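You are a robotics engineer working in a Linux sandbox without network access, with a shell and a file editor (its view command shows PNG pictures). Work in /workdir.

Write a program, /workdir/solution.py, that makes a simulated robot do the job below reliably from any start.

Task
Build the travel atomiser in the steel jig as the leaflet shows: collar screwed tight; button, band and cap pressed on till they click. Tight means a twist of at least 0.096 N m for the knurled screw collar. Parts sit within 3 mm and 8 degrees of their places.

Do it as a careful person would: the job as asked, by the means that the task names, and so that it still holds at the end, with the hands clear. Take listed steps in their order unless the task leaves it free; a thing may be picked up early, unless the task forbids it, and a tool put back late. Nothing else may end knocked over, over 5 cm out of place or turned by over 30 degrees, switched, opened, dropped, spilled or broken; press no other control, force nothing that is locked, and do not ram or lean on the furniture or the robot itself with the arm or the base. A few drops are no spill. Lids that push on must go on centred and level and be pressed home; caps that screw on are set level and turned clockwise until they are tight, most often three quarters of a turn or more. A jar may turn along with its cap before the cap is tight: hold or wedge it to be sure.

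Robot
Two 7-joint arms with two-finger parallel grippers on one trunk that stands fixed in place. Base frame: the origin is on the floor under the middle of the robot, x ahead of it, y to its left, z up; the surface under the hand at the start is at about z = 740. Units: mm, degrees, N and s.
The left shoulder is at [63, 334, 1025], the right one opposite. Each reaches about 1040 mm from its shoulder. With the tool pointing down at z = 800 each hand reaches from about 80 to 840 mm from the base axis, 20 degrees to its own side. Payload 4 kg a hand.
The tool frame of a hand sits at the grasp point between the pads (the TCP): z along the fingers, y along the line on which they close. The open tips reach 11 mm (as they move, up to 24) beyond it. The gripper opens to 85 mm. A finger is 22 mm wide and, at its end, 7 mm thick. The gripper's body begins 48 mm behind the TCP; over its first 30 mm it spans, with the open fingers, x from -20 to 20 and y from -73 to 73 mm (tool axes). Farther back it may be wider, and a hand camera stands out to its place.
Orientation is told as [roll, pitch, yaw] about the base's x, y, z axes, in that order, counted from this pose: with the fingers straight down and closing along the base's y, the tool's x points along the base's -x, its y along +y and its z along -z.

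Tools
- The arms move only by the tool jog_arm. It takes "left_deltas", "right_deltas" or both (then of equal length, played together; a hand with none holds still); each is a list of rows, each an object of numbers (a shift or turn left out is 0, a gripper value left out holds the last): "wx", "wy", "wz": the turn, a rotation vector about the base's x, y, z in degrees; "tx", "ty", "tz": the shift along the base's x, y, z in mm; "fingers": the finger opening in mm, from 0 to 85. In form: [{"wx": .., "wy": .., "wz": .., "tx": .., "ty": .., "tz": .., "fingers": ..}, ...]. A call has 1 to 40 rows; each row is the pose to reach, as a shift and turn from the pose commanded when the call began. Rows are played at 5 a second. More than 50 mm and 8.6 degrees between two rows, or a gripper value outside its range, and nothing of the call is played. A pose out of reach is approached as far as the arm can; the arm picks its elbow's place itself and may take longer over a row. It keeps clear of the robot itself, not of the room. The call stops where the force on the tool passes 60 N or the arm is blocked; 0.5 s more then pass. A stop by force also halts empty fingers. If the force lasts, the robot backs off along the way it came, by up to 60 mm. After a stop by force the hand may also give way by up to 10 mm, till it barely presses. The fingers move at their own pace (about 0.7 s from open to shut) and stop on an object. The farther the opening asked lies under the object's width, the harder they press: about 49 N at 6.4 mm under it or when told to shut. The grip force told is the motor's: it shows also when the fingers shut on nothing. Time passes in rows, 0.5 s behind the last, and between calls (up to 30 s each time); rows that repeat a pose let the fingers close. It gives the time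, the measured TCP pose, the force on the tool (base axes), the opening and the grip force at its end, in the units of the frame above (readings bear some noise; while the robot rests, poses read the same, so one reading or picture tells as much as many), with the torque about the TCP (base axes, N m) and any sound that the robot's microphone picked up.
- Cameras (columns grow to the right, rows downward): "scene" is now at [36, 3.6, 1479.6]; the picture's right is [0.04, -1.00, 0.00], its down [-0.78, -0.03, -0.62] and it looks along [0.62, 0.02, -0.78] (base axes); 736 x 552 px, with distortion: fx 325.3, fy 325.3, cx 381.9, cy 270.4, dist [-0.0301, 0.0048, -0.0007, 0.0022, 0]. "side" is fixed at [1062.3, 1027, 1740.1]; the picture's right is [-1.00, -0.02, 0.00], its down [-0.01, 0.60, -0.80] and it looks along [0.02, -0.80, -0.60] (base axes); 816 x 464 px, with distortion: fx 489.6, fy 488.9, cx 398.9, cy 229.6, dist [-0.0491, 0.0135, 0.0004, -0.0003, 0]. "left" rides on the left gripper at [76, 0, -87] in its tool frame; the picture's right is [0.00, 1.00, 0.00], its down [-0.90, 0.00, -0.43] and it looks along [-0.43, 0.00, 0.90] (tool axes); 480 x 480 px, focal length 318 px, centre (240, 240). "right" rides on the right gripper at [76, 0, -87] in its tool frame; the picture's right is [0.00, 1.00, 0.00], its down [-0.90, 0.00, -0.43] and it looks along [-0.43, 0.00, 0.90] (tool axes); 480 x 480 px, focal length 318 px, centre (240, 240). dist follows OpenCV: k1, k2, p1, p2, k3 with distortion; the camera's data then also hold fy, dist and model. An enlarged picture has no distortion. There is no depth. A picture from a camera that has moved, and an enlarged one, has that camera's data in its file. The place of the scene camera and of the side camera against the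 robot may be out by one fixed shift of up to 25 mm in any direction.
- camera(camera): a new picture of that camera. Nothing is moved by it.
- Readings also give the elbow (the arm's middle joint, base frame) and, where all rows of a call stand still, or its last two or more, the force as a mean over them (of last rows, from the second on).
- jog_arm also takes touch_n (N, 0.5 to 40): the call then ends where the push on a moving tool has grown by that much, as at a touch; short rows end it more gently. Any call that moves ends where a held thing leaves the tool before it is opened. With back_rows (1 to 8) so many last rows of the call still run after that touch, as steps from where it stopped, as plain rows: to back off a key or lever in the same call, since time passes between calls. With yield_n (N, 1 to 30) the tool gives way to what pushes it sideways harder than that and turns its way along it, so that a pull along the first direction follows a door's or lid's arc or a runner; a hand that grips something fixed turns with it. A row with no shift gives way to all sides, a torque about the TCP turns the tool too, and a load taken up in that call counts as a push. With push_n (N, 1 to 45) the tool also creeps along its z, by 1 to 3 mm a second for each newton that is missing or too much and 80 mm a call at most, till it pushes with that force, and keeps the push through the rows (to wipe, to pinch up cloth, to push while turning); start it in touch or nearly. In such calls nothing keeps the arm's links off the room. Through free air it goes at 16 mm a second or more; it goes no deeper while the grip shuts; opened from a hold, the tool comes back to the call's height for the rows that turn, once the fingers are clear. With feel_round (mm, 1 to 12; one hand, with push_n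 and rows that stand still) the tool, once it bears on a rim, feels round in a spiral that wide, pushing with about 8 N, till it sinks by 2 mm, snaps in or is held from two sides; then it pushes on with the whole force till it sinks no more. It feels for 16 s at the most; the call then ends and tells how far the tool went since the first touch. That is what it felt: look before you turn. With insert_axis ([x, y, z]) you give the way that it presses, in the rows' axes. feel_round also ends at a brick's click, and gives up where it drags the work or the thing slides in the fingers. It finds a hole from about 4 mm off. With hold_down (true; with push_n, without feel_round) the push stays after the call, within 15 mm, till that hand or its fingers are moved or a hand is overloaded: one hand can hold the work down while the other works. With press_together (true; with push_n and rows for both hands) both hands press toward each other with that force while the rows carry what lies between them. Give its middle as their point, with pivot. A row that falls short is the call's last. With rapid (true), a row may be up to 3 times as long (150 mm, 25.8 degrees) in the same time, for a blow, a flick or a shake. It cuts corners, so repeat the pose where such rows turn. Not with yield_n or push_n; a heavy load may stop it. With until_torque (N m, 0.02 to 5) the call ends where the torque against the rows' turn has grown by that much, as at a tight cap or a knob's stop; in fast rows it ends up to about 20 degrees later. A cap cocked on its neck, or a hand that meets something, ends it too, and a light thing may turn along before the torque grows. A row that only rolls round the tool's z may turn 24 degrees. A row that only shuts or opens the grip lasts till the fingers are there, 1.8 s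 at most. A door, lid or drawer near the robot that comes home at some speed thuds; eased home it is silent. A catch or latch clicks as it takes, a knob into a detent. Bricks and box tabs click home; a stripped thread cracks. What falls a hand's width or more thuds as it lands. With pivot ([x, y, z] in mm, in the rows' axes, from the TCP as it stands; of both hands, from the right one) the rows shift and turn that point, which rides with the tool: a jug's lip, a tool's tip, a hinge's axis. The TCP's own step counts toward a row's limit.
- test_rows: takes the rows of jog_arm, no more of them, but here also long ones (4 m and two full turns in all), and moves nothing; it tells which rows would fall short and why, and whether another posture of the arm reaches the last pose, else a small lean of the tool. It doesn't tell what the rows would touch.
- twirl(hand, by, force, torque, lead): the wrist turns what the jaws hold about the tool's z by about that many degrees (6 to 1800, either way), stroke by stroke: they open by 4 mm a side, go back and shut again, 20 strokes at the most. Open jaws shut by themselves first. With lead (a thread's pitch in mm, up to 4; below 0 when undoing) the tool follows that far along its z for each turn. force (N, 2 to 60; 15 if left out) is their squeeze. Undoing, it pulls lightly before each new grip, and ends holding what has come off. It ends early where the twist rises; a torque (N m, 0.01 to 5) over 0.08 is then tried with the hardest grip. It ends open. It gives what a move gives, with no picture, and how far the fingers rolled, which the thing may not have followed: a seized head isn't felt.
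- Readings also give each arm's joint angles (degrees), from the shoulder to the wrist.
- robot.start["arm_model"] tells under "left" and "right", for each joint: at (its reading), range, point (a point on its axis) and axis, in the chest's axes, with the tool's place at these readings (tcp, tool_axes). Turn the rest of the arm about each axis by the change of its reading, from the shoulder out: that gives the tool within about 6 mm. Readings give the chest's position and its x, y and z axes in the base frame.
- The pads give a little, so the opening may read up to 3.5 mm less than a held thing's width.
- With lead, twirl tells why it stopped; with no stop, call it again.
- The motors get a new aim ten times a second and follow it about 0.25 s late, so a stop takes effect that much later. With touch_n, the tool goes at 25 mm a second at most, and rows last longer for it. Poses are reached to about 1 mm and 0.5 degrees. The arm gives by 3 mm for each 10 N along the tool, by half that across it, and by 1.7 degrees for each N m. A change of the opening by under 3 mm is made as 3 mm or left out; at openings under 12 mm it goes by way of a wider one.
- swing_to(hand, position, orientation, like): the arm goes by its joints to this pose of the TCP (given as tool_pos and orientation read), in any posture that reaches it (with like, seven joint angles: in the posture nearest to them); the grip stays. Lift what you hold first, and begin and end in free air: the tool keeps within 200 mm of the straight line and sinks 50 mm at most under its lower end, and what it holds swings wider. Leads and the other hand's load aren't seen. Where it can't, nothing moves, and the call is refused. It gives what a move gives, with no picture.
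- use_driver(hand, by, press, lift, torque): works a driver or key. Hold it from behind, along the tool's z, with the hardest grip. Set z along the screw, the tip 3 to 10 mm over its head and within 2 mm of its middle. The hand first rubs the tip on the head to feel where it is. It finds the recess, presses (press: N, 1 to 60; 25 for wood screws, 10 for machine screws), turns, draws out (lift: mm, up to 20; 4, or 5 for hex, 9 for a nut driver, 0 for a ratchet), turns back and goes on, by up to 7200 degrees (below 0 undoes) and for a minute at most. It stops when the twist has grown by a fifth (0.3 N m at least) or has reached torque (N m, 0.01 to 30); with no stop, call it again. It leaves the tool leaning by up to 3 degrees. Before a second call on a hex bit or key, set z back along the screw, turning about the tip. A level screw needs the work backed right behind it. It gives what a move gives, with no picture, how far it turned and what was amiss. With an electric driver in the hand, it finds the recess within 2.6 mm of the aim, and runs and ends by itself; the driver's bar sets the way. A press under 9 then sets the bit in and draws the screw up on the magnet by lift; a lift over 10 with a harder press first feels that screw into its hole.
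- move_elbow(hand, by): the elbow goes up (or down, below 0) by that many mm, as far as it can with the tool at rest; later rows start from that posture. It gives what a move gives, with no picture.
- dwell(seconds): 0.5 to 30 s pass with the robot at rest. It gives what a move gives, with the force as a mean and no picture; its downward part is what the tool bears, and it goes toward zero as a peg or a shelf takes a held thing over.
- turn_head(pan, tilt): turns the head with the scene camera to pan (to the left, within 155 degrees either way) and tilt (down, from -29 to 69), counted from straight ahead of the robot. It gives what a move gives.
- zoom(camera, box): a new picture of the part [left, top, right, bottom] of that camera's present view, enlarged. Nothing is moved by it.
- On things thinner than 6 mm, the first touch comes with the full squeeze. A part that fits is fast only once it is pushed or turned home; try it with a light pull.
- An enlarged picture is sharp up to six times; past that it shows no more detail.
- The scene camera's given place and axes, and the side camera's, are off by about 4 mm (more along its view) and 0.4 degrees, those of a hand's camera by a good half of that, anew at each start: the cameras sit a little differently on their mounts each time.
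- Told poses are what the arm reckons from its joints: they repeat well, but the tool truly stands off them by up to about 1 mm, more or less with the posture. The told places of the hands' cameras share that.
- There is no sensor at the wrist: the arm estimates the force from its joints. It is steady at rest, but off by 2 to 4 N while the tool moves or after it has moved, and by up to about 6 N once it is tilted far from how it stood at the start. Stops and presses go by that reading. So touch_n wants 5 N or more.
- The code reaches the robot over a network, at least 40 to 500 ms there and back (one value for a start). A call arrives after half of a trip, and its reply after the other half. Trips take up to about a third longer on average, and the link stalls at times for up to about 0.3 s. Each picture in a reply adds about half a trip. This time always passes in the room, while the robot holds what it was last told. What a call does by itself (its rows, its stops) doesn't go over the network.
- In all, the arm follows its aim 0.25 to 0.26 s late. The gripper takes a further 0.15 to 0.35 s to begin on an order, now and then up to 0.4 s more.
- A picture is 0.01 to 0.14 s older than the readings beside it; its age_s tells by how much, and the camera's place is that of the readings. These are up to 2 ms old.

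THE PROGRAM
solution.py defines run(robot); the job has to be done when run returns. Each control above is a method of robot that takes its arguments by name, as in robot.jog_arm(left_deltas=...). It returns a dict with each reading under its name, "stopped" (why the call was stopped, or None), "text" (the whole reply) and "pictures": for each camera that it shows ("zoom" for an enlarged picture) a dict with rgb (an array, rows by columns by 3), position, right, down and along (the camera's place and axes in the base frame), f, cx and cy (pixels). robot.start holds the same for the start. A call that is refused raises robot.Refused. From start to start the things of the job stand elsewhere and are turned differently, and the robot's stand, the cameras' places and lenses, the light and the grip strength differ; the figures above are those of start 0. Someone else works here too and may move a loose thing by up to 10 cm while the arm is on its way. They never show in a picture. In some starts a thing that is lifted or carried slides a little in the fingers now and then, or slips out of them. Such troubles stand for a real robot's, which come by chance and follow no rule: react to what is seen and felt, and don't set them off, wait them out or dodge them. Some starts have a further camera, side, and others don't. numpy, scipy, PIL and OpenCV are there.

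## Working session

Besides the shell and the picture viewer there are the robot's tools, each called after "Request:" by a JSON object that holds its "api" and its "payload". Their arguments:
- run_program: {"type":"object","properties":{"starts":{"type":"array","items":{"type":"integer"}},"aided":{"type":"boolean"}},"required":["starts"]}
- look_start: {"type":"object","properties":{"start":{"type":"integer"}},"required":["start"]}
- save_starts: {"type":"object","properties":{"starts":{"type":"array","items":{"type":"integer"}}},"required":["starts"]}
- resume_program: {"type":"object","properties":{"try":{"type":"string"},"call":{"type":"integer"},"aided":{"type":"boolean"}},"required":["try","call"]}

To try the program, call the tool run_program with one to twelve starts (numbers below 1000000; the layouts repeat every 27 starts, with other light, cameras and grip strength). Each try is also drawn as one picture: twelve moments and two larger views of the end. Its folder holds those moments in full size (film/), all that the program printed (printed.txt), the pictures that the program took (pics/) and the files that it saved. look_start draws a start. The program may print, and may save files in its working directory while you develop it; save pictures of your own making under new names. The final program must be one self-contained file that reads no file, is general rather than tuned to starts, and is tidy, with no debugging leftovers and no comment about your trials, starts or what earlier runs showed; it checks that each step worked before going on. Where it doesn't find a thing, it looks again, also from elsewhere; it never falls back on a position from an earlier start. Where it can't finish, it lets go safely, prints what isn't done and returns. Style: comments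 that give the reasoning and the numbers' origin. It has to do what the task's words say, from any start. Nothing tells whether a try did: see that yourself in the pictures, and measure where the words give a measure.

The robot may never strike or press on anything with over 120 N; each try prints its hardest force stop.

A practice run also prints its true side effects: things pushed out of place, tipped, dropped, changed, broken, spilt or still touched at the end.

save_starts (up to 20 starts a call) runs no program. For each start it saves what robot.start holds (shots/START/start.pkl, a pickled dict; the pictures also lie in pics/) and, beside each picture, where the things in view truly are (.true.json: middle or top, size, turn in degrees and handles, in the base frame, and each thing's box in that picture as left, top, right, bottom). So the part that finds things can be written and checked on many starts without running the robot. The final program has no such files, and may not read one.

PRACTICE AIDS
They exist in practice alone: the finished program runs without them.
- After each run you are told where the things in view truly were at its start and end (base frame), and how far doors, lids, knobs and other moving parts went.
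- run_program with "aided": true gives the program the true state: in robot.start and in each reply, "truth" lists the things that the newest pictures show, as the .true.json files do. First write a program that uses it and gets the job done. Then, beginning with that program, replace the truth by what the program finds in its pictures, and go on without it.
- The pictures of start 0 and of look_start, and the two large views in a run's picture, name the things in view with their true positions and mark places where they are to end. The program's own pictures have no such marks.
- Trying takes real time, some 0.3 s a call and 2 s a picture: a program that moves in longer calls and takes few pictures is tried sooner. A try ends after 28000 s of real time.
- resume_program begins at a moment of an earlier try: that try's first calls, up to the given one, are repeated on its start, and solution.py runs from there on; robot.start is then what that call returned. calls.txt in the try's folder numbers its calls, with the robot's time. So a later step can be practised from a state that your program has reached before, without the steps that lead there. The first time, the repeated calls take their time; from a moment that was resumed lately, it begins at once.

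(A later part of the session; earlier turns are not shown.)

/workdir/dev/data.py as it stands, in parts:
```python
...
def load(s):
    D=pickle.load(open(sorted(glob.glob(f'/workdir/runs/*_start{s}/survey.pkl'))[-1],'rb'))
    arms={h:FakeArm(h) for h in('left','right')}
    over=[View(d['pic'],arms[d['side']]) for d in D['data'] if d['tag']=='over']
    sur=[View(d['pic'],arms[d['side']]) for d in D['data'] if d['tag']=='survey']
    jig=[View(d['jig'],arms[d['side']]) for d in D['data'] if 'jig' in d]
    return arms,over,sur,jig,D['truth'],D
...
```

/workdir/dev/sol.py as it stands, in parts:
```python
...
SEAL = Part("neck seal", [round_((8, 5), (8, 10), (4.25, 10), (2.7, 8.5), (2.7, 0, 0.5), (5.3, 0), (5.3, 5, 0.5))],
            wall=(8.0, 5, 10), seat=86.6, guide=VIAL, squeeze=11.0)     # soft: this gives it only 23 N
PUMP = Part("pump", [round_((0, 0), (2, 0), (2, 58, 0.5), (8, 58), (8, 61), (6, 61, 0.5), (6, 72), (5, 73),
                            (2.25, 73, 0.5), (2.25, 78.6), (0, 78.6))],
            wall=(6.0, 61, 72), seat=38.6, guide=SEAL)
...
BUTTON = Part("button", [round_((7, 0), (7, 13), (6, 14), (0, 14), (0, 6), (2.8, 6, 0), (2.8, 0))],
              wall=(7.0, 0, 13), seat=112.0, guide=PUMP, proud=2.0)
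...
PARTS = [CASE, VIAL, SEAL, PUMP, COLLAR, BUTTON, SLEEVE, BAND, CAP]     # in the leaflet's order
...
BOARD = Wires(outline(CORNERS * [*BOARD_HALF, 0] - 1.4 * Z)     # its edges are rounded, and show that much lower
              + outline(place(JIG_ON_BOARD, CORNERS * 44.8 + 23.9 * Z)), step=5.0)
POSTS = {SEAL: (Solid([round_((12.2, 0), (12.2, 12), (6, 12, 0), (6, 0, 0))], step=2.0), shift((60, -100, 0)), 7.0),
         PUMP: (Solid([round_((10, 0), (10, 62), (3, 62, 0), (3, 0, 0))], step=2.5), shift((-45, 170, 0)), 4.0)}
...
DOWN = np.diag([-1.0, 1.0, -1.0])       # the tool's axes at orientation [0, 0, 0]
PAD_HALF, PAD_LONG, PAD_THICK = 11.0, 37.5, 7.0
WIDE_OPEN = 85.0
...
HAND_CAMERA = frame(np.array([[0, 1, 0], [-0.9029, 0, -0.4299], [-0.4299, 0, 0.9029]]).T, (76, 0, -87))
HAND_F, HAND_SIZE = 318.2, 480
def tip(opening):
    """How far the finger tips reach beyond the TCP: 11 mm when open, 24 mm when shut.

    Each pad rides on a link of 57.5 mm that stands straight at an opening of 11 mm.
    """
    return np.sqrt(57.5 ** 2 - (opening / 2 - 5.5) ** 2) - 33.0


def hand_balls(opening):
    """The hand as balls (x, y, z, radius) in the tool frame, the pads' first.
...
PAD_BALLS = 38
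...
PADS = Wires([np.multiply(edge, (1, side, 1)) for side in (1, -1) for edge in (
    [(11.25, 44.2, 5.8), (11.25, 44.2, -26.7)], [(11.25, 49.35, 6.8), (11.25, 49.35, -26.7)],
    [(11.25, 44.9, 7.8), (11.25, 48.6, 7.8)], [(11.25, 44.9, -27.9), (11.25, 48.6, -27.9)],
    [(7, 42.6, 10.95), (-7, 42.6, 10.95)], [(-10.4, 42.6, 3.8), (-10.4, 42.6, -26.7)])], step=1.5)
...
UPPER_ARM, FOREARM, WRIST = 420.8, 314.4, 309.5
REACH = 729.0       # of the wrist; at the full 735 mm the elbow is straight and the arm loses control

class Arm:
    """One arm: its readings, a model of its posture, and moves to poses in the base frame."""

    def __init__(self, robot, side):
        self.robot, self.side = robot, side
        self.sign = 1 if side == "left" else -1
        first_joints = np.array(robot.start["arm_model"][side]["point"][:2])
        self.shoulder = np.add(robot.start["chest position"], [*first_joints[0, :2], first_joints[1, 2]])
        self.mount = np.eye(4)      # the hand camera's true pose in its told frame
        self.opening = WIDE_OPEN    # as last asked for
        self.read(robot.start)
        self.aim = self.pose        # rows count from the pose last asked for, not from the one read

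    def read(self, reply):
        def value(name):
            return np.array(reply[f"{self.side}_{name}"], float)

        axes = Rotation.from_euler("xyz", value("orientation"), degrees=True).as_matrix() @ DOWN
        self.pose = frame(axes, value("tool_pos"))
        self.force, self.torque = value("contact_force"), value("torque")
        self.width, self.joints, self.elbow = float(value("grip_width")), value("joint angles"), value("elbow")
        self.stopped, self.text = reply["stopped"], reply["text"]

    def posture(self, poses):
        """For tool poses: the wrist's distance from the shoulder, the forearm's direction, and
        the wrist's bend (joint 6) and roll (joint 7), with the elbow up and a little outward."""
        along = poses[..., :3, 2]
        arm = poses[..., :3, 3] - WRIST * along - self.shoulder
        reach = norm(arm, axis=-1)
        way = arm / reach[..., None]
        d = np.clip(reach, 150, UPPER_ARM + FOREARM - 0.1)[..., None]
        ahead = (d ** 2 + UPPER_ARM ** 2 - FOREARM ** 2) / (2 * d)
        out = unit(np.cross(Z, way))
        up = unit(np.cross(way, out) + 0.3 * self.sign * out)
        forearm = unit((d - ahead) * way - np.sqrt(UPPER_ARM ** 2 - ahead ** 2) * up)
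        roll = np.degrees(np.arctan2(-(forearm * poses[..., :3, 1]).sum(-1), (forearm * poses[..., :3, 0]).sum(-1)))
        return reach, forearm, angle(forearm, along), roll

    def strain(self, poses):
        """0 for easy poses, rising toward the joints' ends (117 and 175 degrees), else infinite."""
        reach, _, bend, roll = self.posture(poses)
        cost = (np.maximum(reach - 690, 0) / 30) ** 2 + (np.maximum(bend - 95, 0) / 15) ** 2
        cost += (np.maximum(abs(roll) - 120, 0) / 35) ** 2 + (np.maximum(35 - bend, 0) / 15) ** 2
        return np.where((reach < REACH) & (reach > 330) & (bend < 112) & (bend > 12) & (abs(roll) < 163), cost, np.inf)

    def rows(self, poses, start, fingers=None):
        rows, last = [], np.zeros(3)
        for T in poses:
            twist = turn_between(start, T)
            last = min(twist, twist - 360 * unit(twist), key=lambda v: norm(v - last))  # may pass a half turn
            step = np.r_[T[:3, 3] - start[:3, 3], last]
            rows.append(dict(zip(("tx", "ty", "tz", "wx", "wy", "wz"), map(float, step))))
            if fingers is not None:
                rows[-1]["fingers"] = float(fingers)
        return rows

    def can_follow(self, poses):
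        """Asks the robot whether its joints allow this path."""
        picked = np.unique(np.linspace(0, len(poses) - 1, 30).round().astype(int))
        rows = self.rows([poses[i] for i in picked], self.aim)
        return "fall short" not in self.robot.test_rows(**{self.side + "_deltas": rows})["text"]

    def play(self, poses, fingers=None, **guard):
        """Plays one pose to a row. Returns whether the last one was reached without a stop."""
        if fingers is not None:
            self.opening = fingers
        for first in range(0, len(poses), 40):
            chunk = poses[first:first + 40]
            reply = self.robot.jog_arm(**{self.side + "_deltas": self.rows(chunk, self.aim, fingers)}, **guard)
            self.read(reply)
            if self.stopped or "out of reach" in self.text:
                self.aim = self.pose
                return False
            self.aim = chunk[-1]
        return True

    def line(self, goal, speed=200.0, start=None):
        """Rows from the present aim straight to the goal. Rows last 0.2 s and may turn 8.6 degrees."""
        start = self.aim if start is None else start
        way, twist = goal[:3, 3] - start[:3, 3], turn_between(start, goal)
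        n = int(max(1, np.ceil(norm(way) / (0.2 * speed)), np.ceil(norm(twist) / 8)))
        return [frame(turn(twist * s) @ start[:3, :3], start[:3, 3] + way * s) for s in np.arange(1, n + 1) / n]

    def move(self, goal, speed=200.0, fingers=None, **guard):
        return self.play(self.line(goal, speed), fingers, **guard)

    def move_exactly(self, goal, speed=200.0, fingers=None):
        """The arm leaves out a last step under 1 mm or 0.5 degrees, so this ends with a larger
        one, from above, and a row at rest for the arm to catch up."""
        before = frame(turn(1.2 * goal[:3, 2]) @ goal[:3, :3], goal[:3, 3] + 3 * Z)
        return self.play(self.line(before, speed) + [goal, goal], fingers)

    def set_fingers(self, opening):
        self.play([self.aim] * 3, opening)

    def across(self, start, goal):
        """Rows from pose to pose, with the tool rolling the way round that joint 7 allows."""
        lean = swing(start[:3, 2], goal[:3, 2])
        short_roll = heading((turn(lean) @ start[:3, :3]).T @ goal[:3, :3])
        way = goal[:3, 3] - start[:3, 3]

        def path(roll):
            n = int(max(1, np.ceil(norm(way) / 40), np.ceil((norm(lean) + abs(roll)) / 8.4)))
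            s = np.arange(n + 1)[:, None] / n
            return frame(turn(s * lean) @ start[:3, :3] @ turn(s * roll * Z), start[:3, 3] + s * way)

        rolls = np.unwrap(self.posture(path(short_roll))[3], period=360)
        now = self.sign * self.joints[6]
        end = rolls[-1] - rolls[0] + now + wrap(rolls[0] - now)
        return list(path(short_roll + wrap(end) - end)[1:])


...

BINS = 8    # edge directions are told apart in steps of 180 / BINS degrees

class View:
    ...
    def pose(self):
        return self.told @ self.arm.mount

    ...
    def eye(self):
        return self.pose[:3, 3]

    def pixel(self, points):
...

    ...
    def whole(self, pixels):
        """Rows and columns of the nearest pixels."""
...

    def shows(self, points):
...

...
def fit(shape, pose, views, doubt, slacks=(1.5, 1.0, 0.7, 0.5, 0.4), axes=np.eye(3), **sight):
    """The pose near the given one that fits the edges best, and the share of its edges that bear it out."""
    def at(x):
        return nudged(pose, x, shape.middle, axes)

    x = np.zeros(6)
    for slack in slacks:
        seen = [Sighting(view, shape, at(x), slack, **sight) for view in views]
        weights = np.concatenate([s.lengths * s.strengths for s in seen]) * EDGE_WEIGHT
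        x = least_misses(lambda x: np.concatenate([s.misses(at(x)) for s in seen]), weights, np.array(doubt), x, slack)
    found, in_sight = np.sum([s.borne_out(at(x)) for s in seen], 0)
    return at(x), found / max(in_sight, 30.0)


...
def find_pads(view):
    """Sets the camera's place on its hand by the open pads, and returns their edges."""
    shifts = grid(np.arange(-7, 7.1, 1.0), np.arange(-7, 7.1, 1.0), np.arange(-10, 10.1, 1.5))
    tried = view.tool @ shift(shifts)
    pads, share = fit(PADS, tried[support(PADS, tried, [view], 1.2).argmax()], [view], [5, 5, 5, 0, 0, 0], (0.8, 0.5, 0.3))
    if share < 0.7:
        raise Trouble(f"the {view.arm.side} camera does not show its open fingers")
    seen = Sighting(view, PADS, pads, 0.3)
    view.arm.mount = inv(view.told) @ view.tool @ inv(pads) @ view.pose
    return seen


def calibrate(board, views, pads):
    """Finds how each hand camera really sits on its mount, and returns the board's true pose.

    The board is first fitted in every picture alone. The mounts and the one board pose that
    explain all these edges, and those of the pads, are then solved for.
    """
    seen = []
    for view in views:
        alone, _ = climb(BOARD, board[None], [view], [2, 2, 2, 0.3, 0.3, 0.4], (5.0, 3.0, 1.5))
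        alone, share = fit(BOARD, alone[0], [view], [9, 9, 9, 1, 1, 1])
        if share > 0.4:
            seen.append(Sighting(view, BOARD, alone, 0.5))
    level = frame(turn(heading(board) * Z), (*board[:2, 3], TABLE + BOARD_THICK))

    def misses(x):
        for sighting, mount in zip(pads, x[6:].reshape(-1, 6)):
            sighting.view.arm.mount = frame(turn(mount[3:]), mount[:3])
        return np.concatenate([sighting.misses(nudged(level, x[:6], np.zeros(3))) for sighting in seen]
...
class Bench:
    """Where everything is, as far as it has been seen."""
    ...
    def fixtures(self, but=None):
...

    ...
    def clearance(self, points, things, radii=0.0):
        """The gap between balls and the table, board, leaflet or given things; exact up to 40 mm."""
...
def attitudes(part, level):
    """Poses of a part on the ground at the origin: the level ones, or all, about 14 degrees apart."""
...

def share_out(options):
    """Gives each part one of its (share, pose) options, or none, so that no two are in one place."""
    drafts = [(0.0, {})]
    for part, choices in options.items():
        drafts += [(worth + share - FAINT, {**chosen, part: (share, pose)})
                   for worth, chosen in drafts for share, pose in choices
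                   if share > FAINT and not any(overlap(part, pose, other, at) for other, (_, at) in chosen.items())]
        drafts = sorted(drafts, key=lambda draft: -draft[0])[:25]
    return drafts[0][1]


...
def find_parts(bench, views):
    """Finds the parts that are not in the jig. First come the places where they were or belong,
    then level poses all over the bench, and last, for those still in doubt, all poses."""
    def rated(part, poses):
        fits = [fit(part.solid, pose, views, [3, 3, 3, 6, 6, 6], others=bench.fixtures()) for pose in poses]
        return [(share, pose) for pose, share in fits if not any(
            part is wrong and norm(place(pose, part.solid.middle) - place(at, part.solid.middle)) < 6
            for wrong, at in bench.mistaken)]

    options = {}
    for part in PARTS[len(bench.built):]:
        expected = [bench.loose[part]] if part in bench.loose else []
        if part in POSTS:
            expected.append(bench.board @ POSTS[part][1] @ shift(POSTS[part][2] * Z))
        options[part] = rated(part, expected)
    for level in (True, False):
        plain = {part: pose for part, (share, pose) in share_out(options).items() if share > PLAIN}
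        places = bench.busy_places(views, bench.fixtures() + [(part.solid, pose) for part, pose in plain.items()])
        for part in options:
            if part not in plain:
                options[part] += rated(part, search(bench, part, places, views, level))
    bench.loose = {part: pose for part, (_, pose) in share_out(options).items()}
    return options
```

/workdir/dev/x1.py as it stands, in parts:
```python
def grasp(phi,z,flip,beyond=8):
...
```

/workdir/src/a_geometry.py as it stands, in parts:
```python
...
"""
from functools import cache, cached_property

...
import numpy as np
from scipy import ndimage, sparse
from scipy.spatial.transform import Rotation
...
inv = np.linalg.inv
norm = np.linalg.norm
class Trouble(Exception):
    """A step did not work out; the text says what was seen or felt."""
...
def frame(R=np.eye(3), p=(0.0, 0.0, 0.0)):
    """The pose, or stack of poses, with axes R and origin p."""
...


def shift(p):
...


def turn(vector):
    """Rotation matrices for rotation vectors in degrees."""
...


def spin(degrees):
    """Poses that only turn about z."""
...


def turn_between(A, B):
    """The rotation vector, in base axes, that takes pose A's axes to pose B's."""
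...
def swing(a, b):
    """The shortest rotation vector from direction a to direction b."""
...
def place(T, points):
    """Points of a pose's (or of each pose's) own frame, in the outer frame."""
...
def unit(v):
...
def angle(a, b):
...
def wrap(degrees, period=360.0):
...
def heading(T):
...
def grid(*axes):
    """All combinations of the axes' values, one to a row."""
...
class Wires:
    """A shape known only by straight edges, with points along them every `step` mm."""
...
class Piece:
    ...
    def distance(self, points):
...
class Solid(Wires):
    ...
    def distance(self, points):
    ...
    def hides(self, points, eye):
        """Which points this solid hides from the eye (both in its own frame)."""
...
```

```bash
cd /workdir && python - <<'E'
s=open('src/c_arm.py').read()
a=s.index('class Arm:')
s=s[:a]+'''class Arm:
    """One arm: its readings, a model of its posture, and moves to poses in the base frame."""

    def __init__(self, robot, side):
        self.robot, self.side = robot, side
        self.sign = 1 if side == "left" else -1
        first_joints = np.array(robot.start["arm_model"][side]["point"][:2])
        self.shoulder = np.add(robot.start["chest position"], [*first_joints[0, :2], first_joints[1, 2]])
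        self.mount = np.eye(4)      # the hand camera's true pose in its told frame
        self.opening = WIDE_OPEN    # as last asked for
        self.part, self.part_pose = None, None      # what the hand holds, and its pose in the tool frame
        self.clicks = 0
        self.read(robot.start)
        self.aim = self.pose        # rows count from the pose last asked for, not from the one read

    def read(self, reply):
        def value(name):
            return np.array(reply[f"{self.side}_{name}"], float)

        axes = Rotation.from_euler("xyz", value("orientation"), degrees=True).as_matrix() @ DOWN
        self.pose = frame(axes, value("tool_pos"))
        self.force, self.torque = value("contact_force"), value("torque")
        self.width, self.joints = float(value("grip_width")), value("joint angles")
        self.stopped, self.text = reply["stopped"], reply["text"]
        self.clicks += "snap" in self.text or "click" in self.text

    def posture(self, poses):
        """For tool poses: the wrist's place from the shoulder, the forearm's direction, and the
        wrist's bend (joint 6) and roll (joint 7), with the elbow up and a little outward."""
        along = poses[..., :3, 2]
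        wrist = poses[..., :3, 3] - WRIST * along - self.shoulder
        way = unit(wrist)
        d = np.clip(norm(wrist, axis=-1), 150, UPPER_ARM + FOREARM - 0.1)[..., None]
        ahead = (d ** 2 + UPPER_ARM ** 2 - FOREARM ** 2) / (2 * d)
        out = unit(np.cross(Z, way))
        up = unit(np.cross(way, out) + 0.3 * self.sign * out)
        forearm = unit((d - ahead) * way - np.sqrt(UPPER_ARM ** 2 - ahead ** 2) * up)
        roll = np.degrees(np.arctan2(-(forearm * poses[..., :3, 1]).sum(-1), (forearm * poses[..., :3, 0]).sum(-1)))
        return wrist, forearm, angle(forearm, along), roll

    def strain(self, poses):
        """0 for easy poses, rising toward the joints' ends (117 and 175 degrees), else infinite."""
        wrist, _, bend, roll = self.posture(poses)
        reach, roll = norm(wrist, axis=-1), abs(roll)
        cost = (np.maximum(reach - 690, 0) / 30) ** 2 + (np.maximum(bend - 95, 0) / 15) ** 2
        cost += (np.maximum(roll - 120, 0) / 35) ** 2 + (np.maximum(35 - bend, 0) / 15) ** 2
        possible = (reach < REACH) & (reach > 330) & (bend < 112) & (bend > 12) & (roll < 163)
        possible &= self.sign * (wrist + self.shoulder)[..., 1] > -280      # beyond, the other hand waits
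        return np.where(possible, cost, np.inf)

    def rows(self, poses, fingers=None):
        rows, last = [], np.zeros(3)
        for T in poses:
            twist = turn_between(self.aim, T)
            last = min(twist, twist - 360 * unit(twist), key=lambda v: norm(v - last))  # may pass a half turn
            step = np.r_[T[:3, 3] - self.aim[:3, 3], last]
            rows.append(dict(zip(("tx", "ty", "tz", "wx", "wy", "wz"), map(float, step))))
            if fingers is not None:
                rows[-1]["fingers"] = float(fingers)
        return {self.side + "_deltas": rows}

    def can_follow(self, poses):
        """Asks the robot whether its joints allow this path."""
        picked = np.unique(np.linspace(0, len(poses) - 1, 30).round().astype(int))
        return "fall short" not in self.robot.test_rows(**self.rows([poses[i] for i in picked]))["text"]

    def play(self, poses, fingers=None, **guard):
        """Plays one pose to a row. Returns whether the last one was reached without a stop."""
        if fingers is not None:
            self.opening = fingers
        for first in range(0, len(poses), 40):
            chunk = poses[first:first + 40]
            self.read(self.robot.jog_arm(**self.rows(chunk, fingers), **guard))
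            if self.stopped or "out of reach" in self.text:
                self.aim = self.pose
                if self.part and "left the tool" in self.text:
                    part, self.part = self.part, None
                    raise Trouble(f"the {part.name} slipped out of the fingers")
                return False
            self.aim = chunk[-1]
        return True

    def move(self, goal, speed=200.0, fingers=None, **guard):
        return self.play(line(self.aim, goal, speed), fingers, **guard)

    def move_exactly(self, goal, speed=100.0):
        """A move in free air that ends within half a mm of the goal, if the arm can.

        The arm leaves out a last step under 1 mm or 0.5 degrees, so the move ends with a larger
        one, from above, and with a row at rest for the arm to catch up.
        """
        before = frame(turn(1.2 * goal[:3, 2]) @ goal[:3, :3], goal[:3, 3] + 2.5 * Z)
        for _ in range(2):
            if not self.play(line(self.aim, before, speed) + [goal, goal]):
                raise Trouble(f"the {self.side} arm was stopped in what seemed free air")
            if norm(self.pose[:3, 3] - goal[:3, 3]) < 0.6 and norm(turn_between(self.pose, goal)) < 0.5:
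                break
            self.aim = self.pose

    def set_fingers(self, opening):
        self.play([self.aim] * 3, np.clip(opening, 0, WIDE_OPEN))

    def swing_to(self, goal):
        """Goes by the joints, and so into the elbow-up posture that `posture` reckons with."""
        roll, bend = self.posture(goal)[3], self.posture(goal)[2]
        like = np.array([0, 30, -30 * self.sign, 75, 15 * self.sign, bend, roll * self.sign])
        angles = Rotation.from_matrix(goal[:3, :3] @ DOWN).as_euler("xyz", degrees=True)
        self.read(self.robot.swing_to(hand=self.side, position=goal[:3, 3].tolist(), orientation=angles.tolist(),
                                      like=like.tolist()))
        self.aim = self.pose

    def across(self, start, goal):
        """Rows from pose to pose, with the tool rolling the way round that joint 7 allows."""
        lean = swing(start[:3, 2], goal[:3, 2])
        short_roll = heading((turn(lean) @ start[:3, :3]).T @ goal[:3, :3])
        way = goal[:3, 3] - start[:3, 3]

        def path(roll):
            n = int(max(1, np.ceil(norm(way) / 36), np.ceil((norm(lean) + abs(roll)) / 8.4)))
            s = np.arange(n + 1)[:, None] / n
            return frame(turn(s * lean) @ start[:3, :3] @ turn(s * roll * Z), start[:3, 3] + s * way)

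        rolls = np.unwrap(self.posture(path(short_roll))[3], period=360)
        now = self.sign * self.joints[6]
        end = rolls[-1] - rolls[0] + now + wrap(rolls[0] - now)
        return list(path(short_roll + wrap(end) - end)[1:])


def line(start, goal, speed):
    """Rows straight from pose to pose. A row lasts 0.2 s and may turn by 8.6 degrees."""
    way, twist = goal[:3, 3] - start[:3, 3], turn_between(start, goal)
    n = int(max(1, np.ceil(norm(way) / (0.2 * speed)), np.ceil(norm(twist) / min(8, 0.1 * speed))))
    s = np.arange(1, n + 1)[:, None] / n
    return list(frame(turn(s * twist) @ start[:3, :3], start[:3, 3] + s * way))


def looking(eye, target, azimuth):
    """Tool poses that put the camera at the eye, with the picture's top toward the azimuth.

    The fingers fill the picture's lower third, so the target is put 10 degrees over its middle.
    """
    along = unit(np.subtract(target, eye))
    right = unit(np.cross(along, spin(azimuth)[..., :3, 0]))
    axes = np.stack([right, np.cross(along, right), along], -1) @ turn(-10 * X)
    return frame(axes, eye) @ inv(HAND_CAMERA)
'''
open('src/c_arm.py','w').write(s)

s=open('src/d_views.py').read()
s=s.replace('''    """The pose near the given one that fits the edges best, and the share of its edges that bear it out."""''','''    """The pose near the given one that fits the edges best, the share of its edges in sight
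    that bear it out, and their length. `doubt` is how far off the given pose may be: in three
    shifts and three turns, along the given axes."""''')
s=s.replace('return at(x), found / max(in_sight, 30.0)','return Fit(at(x), found / max(in_sight, 30.0), in_sight)')
s=s.replace('''BINS = 8 ''','''Fit = namedtuple("Fit", "pose share in_sight")
BINS = 8 ''')
open('src/d_views.py','w').write(s)
s=open('src/a_geometry.py').read()
s=s.replace('from functools import cache','from collections import namedtuple\nfrom functools import cache').replace('from scipy import ndimage, sparse','from scipy import sparse')
open('src/a_geometry.py','w').write(s)

s=open('src/e_bench.py').read()
s=s.replace('pads, share = fit(PADS','pads, share, _ = fit(PADS').replace('alone, share = fit(BOARD','alone, share, _ = fit(BOARD')
s=s.replace('''    def rated(part, poses):
        fits = [fit(part.solid, pose, views, [3, 3, 3, 6, 6, 6], others=bench.fixtures()) for pose in poses]
        return [(share, pose) for pose, share in fits if not any(
''','''    def rated(part, poses, bonus=0.0):
        fits = [fit(part.solid, pose, views, [3, 3, 3, 6, 6, 6], others=bench.fixtures()) for pose in poses]
        return [(share + bonus, pose) for pose, share, _ in fits if has_its_colour(part, pose, views) and not any(
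''')
s=s.replace('options[part] = rated(part, expected)','options[part] = rated(part, expected, bonus=0.1)')
s=s.replace('''def share_out(options):''','''def has_its_colour(part, pose, views):
    """The button and the seal are too small for their shape to be proof enough: the one must be
    black and the other red. Colours are taken against the picture's own, for the cameras' cast."""
    if part not in (BUTTON, SEAL):
        return True
    points = place(pose, 0.7 * part.sketch.hull + 0.3 * part.solid.middle)
    colours = [np.median(view.rgb[view.whole(view.pixel(points))], 0) / np.median(view.rgb[view.free], 0)
               for view in views if view.shows(points).all()]
    red, green, _ = np.median(colours, 0) if colours else (1, 1, 1)
    return max(red, green) < 0.55 if part is BUTTON else red > 1.6 * green


def share_out(options):''')
s=s.replace('''    return options
''','''    return options  #D
''')
open('src/e_bench.py','w').write(s)
open('dev/build.py','w').write('''import sys,glob,re
src=''.join(open(f).read() for f in sorted(glob.glob('/workdir/src/*.py')))
final='--final' in sys.argv
open('/workdir/dev/sol.py','w').write(src+open('/workdir/dev/nolog.py').read())
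if final: src=''.join(l for l in src.splitlines(True) if not l.rstrip().endswith('#D'))
else:
    src+=open('/workdir/dev/log.py').read()
    for f in sys.argv[1:]: src+='\\n\\n'+open(f).read()
open('/workdir/solution.py','w').write(src)
''')
open('dev/nolog.py','w').write('''
def log(*a): pass
def keep(*a,**k): pass
def off(*a): return ''
''')
E
cat > src/f_plan.py <<'E'


# ---------------------------------------------------------------------------------------------
# Planning: grasps, viewpoints and the ways between them. Costs have no unit; 1 is a nuisance.
# ---------------------------------------------------------------------------------------------

PLAY = 3.0      # between each open pad and the part; the last look places a part to about 1 mm
LIFT = 65.0     # takes the pump's tube out of its post, and the fingers over any part
PITCHES = np.array([0, 6, 12, 20, 30, 40, 50, 60, 70, 80, 90, 120, 135])

Plan = namedtuple("Plan", "cost arm grasp start goal")      # the grasp is the tool's pose in the part's frame


@cache
def grasps(part):
    """The tool poses, in the part's frame, with which the pads can hold it, and their costs.

    The jaws close across the part's axis. The fingers come from its top or pitch away from
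    there, so that a part that lies can be stood up; beyond 90 degrees they can only turn it over.
    """
    low, high = part.wall
    heights = np.linspace(low + 1, high - 1, int(np.clip((high - low) / 2, 4, 12)))
    pitch, height, depth = grid(np.union1d(PITCHES, -PITCHES), heights, [0.8, 3, 6, 10, 15, 21]).T
    axes = DOWN @ turn(np.outer(pitch, Y))
    poses = frame(axes, np.outer(height, Z) - (tip(part.width) - depth)[:, None] * axes[:, :, 2])
    cell = (high - low) / 20 + 0.3
    _, distinct = np.unique(np.c_[pitch, np.round(poses[:, :3, 3] / cell)], axis=0, return_index=True)
    poses, pitch = poses[distinct], pitch[distinct]

    # How much of the wall the pads cover, 20 mm of its length being plenty. A round wall touches on a line.
    across = np.arange(0.5 - part.width / 2, part.width / 2) if part.solid.square else [0]
    wall = grid(across, [0], np.arange(low + 0.125, high, 0.25))
    x, _, z = np.moveaxis(place(inv(poses), wall), -1, 0)
    covered = (abs(x) < PAD_HALF - 0.5) & (z < tip(part.width) - 0.3) & (z > tip(part.width) - PAD_LONG + 3)
    cover = np.minimum(covered.sum(1) / (4 * min(high - low, 20) * min(len(across), 21)), 1)
    lever = norm(covered @ wall / np.maximum(covered.sum(1), 1)[:, None] - part.solid.middle, axis=1)

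    # The pads must stay 1.5 mm from a step in the wall, and the rest of the hand off the part.
    balls = hand_balls(part.width)
    gaps = np.min([part.solid.distance(place(poses, balls[:, :3]) + dz * Z) for dz in (-1.5, 1.5)], 0) - balls[:, 3]
    fits = (gaps[:, :PAD_BALLS].min(1) > -0.3) & (gaps[:, PAD_BALLS:].min(1) > -0.3) & (cover > 0.4)

    # Seen from straight over its top, a part shows little of how it is tilted in the fingers.
    end_on = angle(place(poses, HAND_CAMERA[None, :3, 3])[:, 0] - part.solid.middle, Z) < 15
    cost = (pitch / 50) ** 2 + 4 * (1 - cover) ** 2 + (lever / 60) ** 2 + 0.4 * end_on
    return poses[fits], cost[fits]


def jaws(part):
    """The hand's balls for both ends of its stroke on a part: round it with play, and shut on it."""
    return np.vstack([hand_balls(part.width - part.squeeze / 2)[:PAD_BALLS], hand_balls(part.width + 2 * PLAY)])


def gaps(bench, arm, tools, balls, things):
    """The least gap round the hand and forearm at each tool pose.

    Balls far behind the finger tips must keep up to 10 mm more, as they swing wider.
    """
    forearm = arm.posture(tools)[1]
    wrist = tools[:, :3, 3] - WRIST * tools[:, :3, 2]
    points = np.concatenate([place(tools, balls[:, :3]), wrist[:, None] - forearm[:, None] * np.c_[[70, 140, 210]]], 1)
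    radii = np.r_[balls[:, 3] + np.clip(-balls[:, 2] / 15, 0, 10), [60, 60, 60]]
    return bench.clearance(points, things, radii).min(1)


def way_out(tools):
    """The direction, nearest to straight up, in which the open pads slide off what they hold."""
    closing = tools[..., :3, 1]
    return unit(Z - closing * closing[..., 2:])


def reach_costs(bench, arm, tools, balls, lift, things):
    """The cost of bringing the hand to each tool pose from `lift` mm above, and back."""
    out = way_out(tools)
    cost = np.maximum(arm.strain(tools), arm.strain(shift(lift * out) @ tools))
    cost[(tools[..., 2, 2] > 0.1) | (out[..., 2] < 0.7)] = np.inf
    for height, wanted in ((0, 7), (lift, 15), (0.15 * lift, 7), (0.35 * lift, 7), (0.65 * lift, 7)):
        open_ = np.isfinite(cost)
        if open_.any():
            gap = gaps(bench, arm, shift(height * out[open_]) @ tools[open_], balls, things)
            cost[open_] += np.where(gap > 0.6, 0.5 * np.maximum(1 - gap / wanted, 0) ** 2, np.inf)
    return cost


def cheapest(bench, arm, part, poses, held_by, lift, extra=0.0):
    """For each grasp: the least cost of having the part at one of the poses, and that pose."""
    costs = reach_costs(bench, arm, poses[None] @ held_by[:, None], jaws(part), lift, bench.things(but=part)) + extra
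    return costs.min(1), poses[costs.argmin(1)]


def headroom(bench, part):
    """How far over its resting place in the jig a part clears what is built, by 8 mm."""
    return bench.stack_top + 8 - part.seat - part.proud


def set_down_poses(bench, part):
    """Free places on the board for the part, standing or lying, and how ill each suits the next grasp."""
    room = bench.board @ shift(grid(np.arange(-75, 76, 15), np.arange(-180, 181, 20), [0]))
    gap = np.min([norm((room[:, :3, 3] - place(at, solid.middle))[:, :2], axis=1) - solid.radius
                  for solid, at in bench.things(but=part)], 0) - part.solid.radius
    worth = np.minimum(gap, 45) - 0.1 * abs(room[:, 0, 3] - 640) - 0.03 * abs(room[:, 1, 3])
    spots = []
    for i in np.argsort(-worth):
        if gap[i] > 5 and len(spots) < 5 and all(norm(room[i, :3, 3] - spot) > 70 for spot in spots):
            spots.append(room[i, :3, 3])
    level = attitudes(part, True)
    level = level[level[:, 2, 2] == 0][::3]
    if part is not PUMP:
        level = np.vstack([level, spin(np.arange(0, 360, 30))])
    level = np.vstack([level, level @ spin(180)])
    poses = (shift(np.reshape(spots, (-1, 1, 3))) @ level).reshape(-1, 4, 4)
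    # Standing is best. A part that lies is best taken from its top's side, so that should face the robot.
    return poses, np.where(poses[:, 2, 2] > 0.5, 0, 2 + 1.5 * poses[:, 0, 2])


def plan_move(bench, arms, part, into_jig):
    """The best way to take a part from where it lies, into the jig or else to a free place."""
    plans = []
    for arm in arms:
        held_by, cost = grasps(part)
        taking, starts = cheapest(bench, arm, part, bench.loose[part] @ part.twins, held_by, LIFT)
        best = np.argsort(cost + taking)[:np.isfinite(taking).sum()]
        if into_jig:
            goals = bench.jig @ shift((part.seat + part.proud) * Z) @ part.spins
            lift, extra = max(headroom(bench, part), 50), 0.0
        else:
            (goals, extra), lift, best = set_down_poses(bench, part), LIFT, best[::len(best) // 40 + 1]
        if len(best) and len(goals):
            leaving, goals = cheapest(bench, arm, part, goals, held_by[best], lift, extra)
            total = (cost + taking)[best] + leaving
            i = total.argmin()
            plans.append(Plan(total[i], arm, held_by[best[i]], starts[best[i]], goals[i]))
    return min(plans, key=lambda plan: plan.cost, default=Plan(np.inf, None, None, None, None))


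def sight(tool, opening, points, things):
    """The share of the points that the hand's camera would see from this tool pose."""
    camera = tool @ HAND_CAMERA
    rays = place(inv(camera), points)
    seen = (abs(rays[:, :2]) < 0.9 * HAND_SIZE / 2 / HAND_F * rays[:, 2:]).all(1)
    balls = hand_balls(opening)
    balls = balls[balls[:, 2] > -70]
    passing = norm(np.cross(unit(rays)[:, None], place(inv(HAND_CAMERA), balls[:, :3])), axis=-1)
    seen &= (passing > balls[:, 3] + 3).all(1)
    for solid, at in things:
        seen &= ~solid.hides(place(inv(at), points), place(inv(at), camera[:3, 3]))
    return seen.mean()


def viewpoint(bench, arm, points, toward, distance, but=None):
    """A tool pose from which the camera sees the points well, as nearly from `toward` as can be."""
    target = points.mean(0)
    sides = Wires.SIDES[(Wires.SIDES[:, 2] > 0.5) & (angle(Wires.SIDES, toward) < 40)]
    sides, azimuths = np.repeat(sides, 12, 0), np.tile(np.arange(0, 360, 30), len(sides))
    tools = looking(target + distance * sides, target, azimuths)
    turning = abs(arm.posture(tools)[3] - arm.posture(arm.aim)[3]) + angle(tools[:, :3, 2], arm.aim[:3, 2])
    cost = arm.strain(tools) + (angle(sides, toward) / 12) ** 2 + turning / 200 + (angle(tools[:, :3, 2], -Z) / 45) ** 2
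    cost[gaps(bench, arm, tools, hand_balls(WIDE_OPEN), bench.things()) < 20] = np.inf
    best = np.argsort(cost)[:min(np.isfinite(cost).sum(), 40)]
    if not len(best):
        raise Trouble(f"the {arm.side} hand finds no place to look from")
    return tools[min(best, key=lambda i: cost[i] - 10 * sight(tools[i], WIDE_OPEN, points, bench.things(but)))]


def routes(bench, arm, goal):
    """Clear ways to a tool pose, the best first: straight, or up, across at some height and down."""
    balls = np.vstack([hand_balls(arm.width), hand_balls(arm.opening)])
    if arm.part:
        balls = np.vstack([balls, np.c_[place(arm.part_pose, arm.part.sketch.hull), np.zeros(len(arm.part.sketch.hull))]])
    things = bench.things(but=arm.part)
    ends = np.array([arm.aim, goal])
    tightest = min(gaps(bench, arm, ends, balls, things).min() - 2, 15)
    limit = max(REACH - 8, *norm(arm.posture(ends)[0], axis=1))

    def within_reach(path):
        wrist = arm.posture(np.array(path))[0]
        level = wrist * [1, 1, 0]
        excess = np.maximum(norm(level, axis=1) - np.sqrt(np.maximum(limit ** 2 - wrist[:, 2] ** 2, 0)), 0)
        return list(shift(-unit(level) * excess[:, None]) @ path)

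    found = []
    for height in bench.board[2, 3] + np.array([0, 130, 170, 210, 250, 300, 350, 410]):
        up, over = (shift(max(height - T[2, 3], 0) * Z) @ T for T in ends)
        # The arm lags by a row and would cut the corners, were they not repeated.
        rising = line(arm.aim, up, 150) + [up] if up[2, 3] > arm.aim[2, 3] else []
        sinking = [over] + line(over, goal, 150) if over[2, 3] > goal[2, 3] else []
        across = arm.across(up, over)
        path = within_reach(rising + across + sinking)
        fine = np.array([T for a, b in zip([arm.aim] + path, path) for T in line(a, b, 60)])
        gap = gaps(bench, arm, fine, balls, things)
        steps = norm(np.diff([T[:3, 3] for T in [arm.aim] + path], axis=0), axis=1)
        if gap.min() > tightest and steps.max() < 49 and np.isfinite(arm.strain(fine[3:])).all():
            found.append((len(path) + (np.maximum(30 - gap, 0) / 10).sum(), path))
    return [path for _, path in sorted(found, key=lambda route: route[0])]
E
python dev/build.py --final; cat > tmp/d.py <<'E'
import sys; sys.path.insert(0,'/workdir/dev')
from data import *
class R: start=pickle.load(open('shots/0/start.pkl','rb'))
arms=[Arm(R,'left'),Arm(R,'right')]
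print([(p.name,len(grasps(p)[0])) for p in PARTS])
def pitch(G): return np.degrees(np.arctan2(G[2,0],-G[2,2]))
for s in map(int,sys.argv[1:]):
    B,m,L=pickle.load(open('tmp/cal.pkl','rb'))[s]; b=Bench(B,L); lo=pickle.load(open(f'tmp/loose{s}.pkl','rb')); b.loose={p:lo[p.name] for p in PARTS}
    for p in POSTS: b.loose[p]=B@POSTS[p][1]@shift(POSTS[p][2]*Z)
    o='%2d '%s; t=time.time()
    for p in PARTS:
        pl=plan_move(b,arms,p,True)
        o+='%s %s %.1f %.0f'%(p.name[-6:],pl.arm.side[0],pl.cost,pitch(pl.grasp)) if np.isfinite(pl.cost) else p.name+' NONE'
        if pl.cost>5:
            q=plan_move(b,arms,p,False); o+=' [%.1f]'%q.cost
        o+=' | '
        del b.loose[p]; b.built[p]=shift(p.seat*Z)
    print(o,'%.0fs'%(time.time()-t),flush=True)
E
export OMP_NUM_THREADS=1 OPENBLAS_NUM_THREADS=1; (python tmp/d.py 0 7 8 1 3 11 > tmp/o1 &  python tmp/d.py 12 15 2 18 24 > tmp/o2; wait); cat tmp/o1 tmp/o2
```

```text
[('case', 824), ('vial', 1214), ('neck seal', 575), ('pump', 64), ('collar', 1185), ('button', 816), ('sleeve', 1539), ('band', 574), ('cap', 1266)]
 0 case l 0.0 0 | vial l 1.6 0 | k seal l 2.3 6 | pump l 0.5 -6 | collar l 0.7 6 | button l 0.5 6 | sleeve l 0.9 -30 | band r 1.6 -20 | cap l 1.7 -60 |  7s
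 7 case NONE [inf] | vial NONE [1.0] | k seal r 2.6 6 | pump l 0.5 6 | collar l 0.7 6 | button l 0.6 6 | sleeve l 2.7 -60 | band r 1.1 12 | cap r 3.3 80 |  7s
 8 case l 0.0 0 | vial l 2.3 6 | k seal l 1.0 0 | pump r 0.5 0 | collar r 0.7 0 | button r 0.8 12 | sleeve l 0.9 -30 | band r 0.9 0 | cap l 1.1 -40 |  8s
 1 case r 0.0 6 | vial r 1.7 6 | k seal r 1.7 6 | pump l 0.7 12 | collar l 0.8 12 | button l 0.5 12 | sleeve l 0.9 -30 | band r 1.1 6 | cap l 3.6 80 |  8s
 3 case r 0.0 0 | vial r 1.5 0 | k seal r 1.0 0 | pump r 0.5 -6 | collar r 0.7 6 | button r 0.4 6 | sleeve r 0.9 -30 | band r 0.9 0 | cap l 1.6 -60 |  8s
11 case NONE [3.3] | vial l 2.1 6 | neck seal NONE [inf] | pump l 0.7 12 | collar l 0.8 12 | button l 1.9 -30 | sleeve r 0.9 -30 | band r 2.3 -30 | cap r 1.6 -60 |  6s
[('case', 824), ('vial', 1214), ('neck seal', 575), ('pump', 64), ('collar', 1185), ('button', 816), ('sleeve', 1539), ('band', 574), ('cap', 1266)]
12 case r 0.1 12 | vial NONE [2.4] | k seal r 2.9 6 | pump r 0.9 12 | collar r 0.8 12 | button l 1.5 20 | sleeve l 0.9 -30 | band r 0.9 12 | cap r 1.0 -30 |  7s
15 case l 0.1 12 | vial l 2.2 6 | neck seal NONE [inf] | pump l 0.7 12 | collar l 0.8 12 | button l 3.2 -80 | sleeve l 1.2 -30 | band r 2.2 -30 | cap r 1.7 -60 |  5s
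 2 case r 0.0 6 | vial r 1.7 6 | k seal r 1.7 6 | pump l 0.7 12 | collar l 1.4 -40 | button l 0.9 12 | sleeve l 0.9 -30 | band r 1.9 12 | cap l 2.8 80 |  6s
18 case l 0.7 -40 | vial r 1.5 0 | k seal l 1.0 0 | pump r 0.5 0 | collar r 0.6 0 | button NONE [inf] | sleeve r 1.0 -30 | band l 0.9 0 | cap NONE [inf] |  8s
24 case l 0.0 0 | vial NONE [3.9] | k seal l 1.0 0 | pump r 0.5 0 | collar l 0.7 0 | button r 1.9 -30 | sleeve l 0.9 -30 | band l 1.0 0 | cap l 4.9 -90 |  8s
```

```bash
cd /workdir; ls; wc -l src/*.py dev/*.py
```

```text
dev
pics
runs
shots
solution.py
src
start0
tmp
truth.txt
   253 src/a_geometry.py
    80 src/b_things.py
   204 src/c_arm.py
   236 src/d_views.py
   260 src/e_bench.py
   194 src/f_plan.py
     9 dev/build.py
    34 dev/data.py
    50 dev/explib.py
    22 dev/fitjig.py
    30 dev/fitpads.py
    30 dev/fitparts.py
   119 dev/g0.py
    13 dev/handrect.py
    14 dev/mont.py
     4 dev/nolog.py
    19 dev/rect.py
  1231 dev/sol.py
    17 dev/x1.py
    24 dev/x2.py
    58 dev/xlib.py
  2901 total
```

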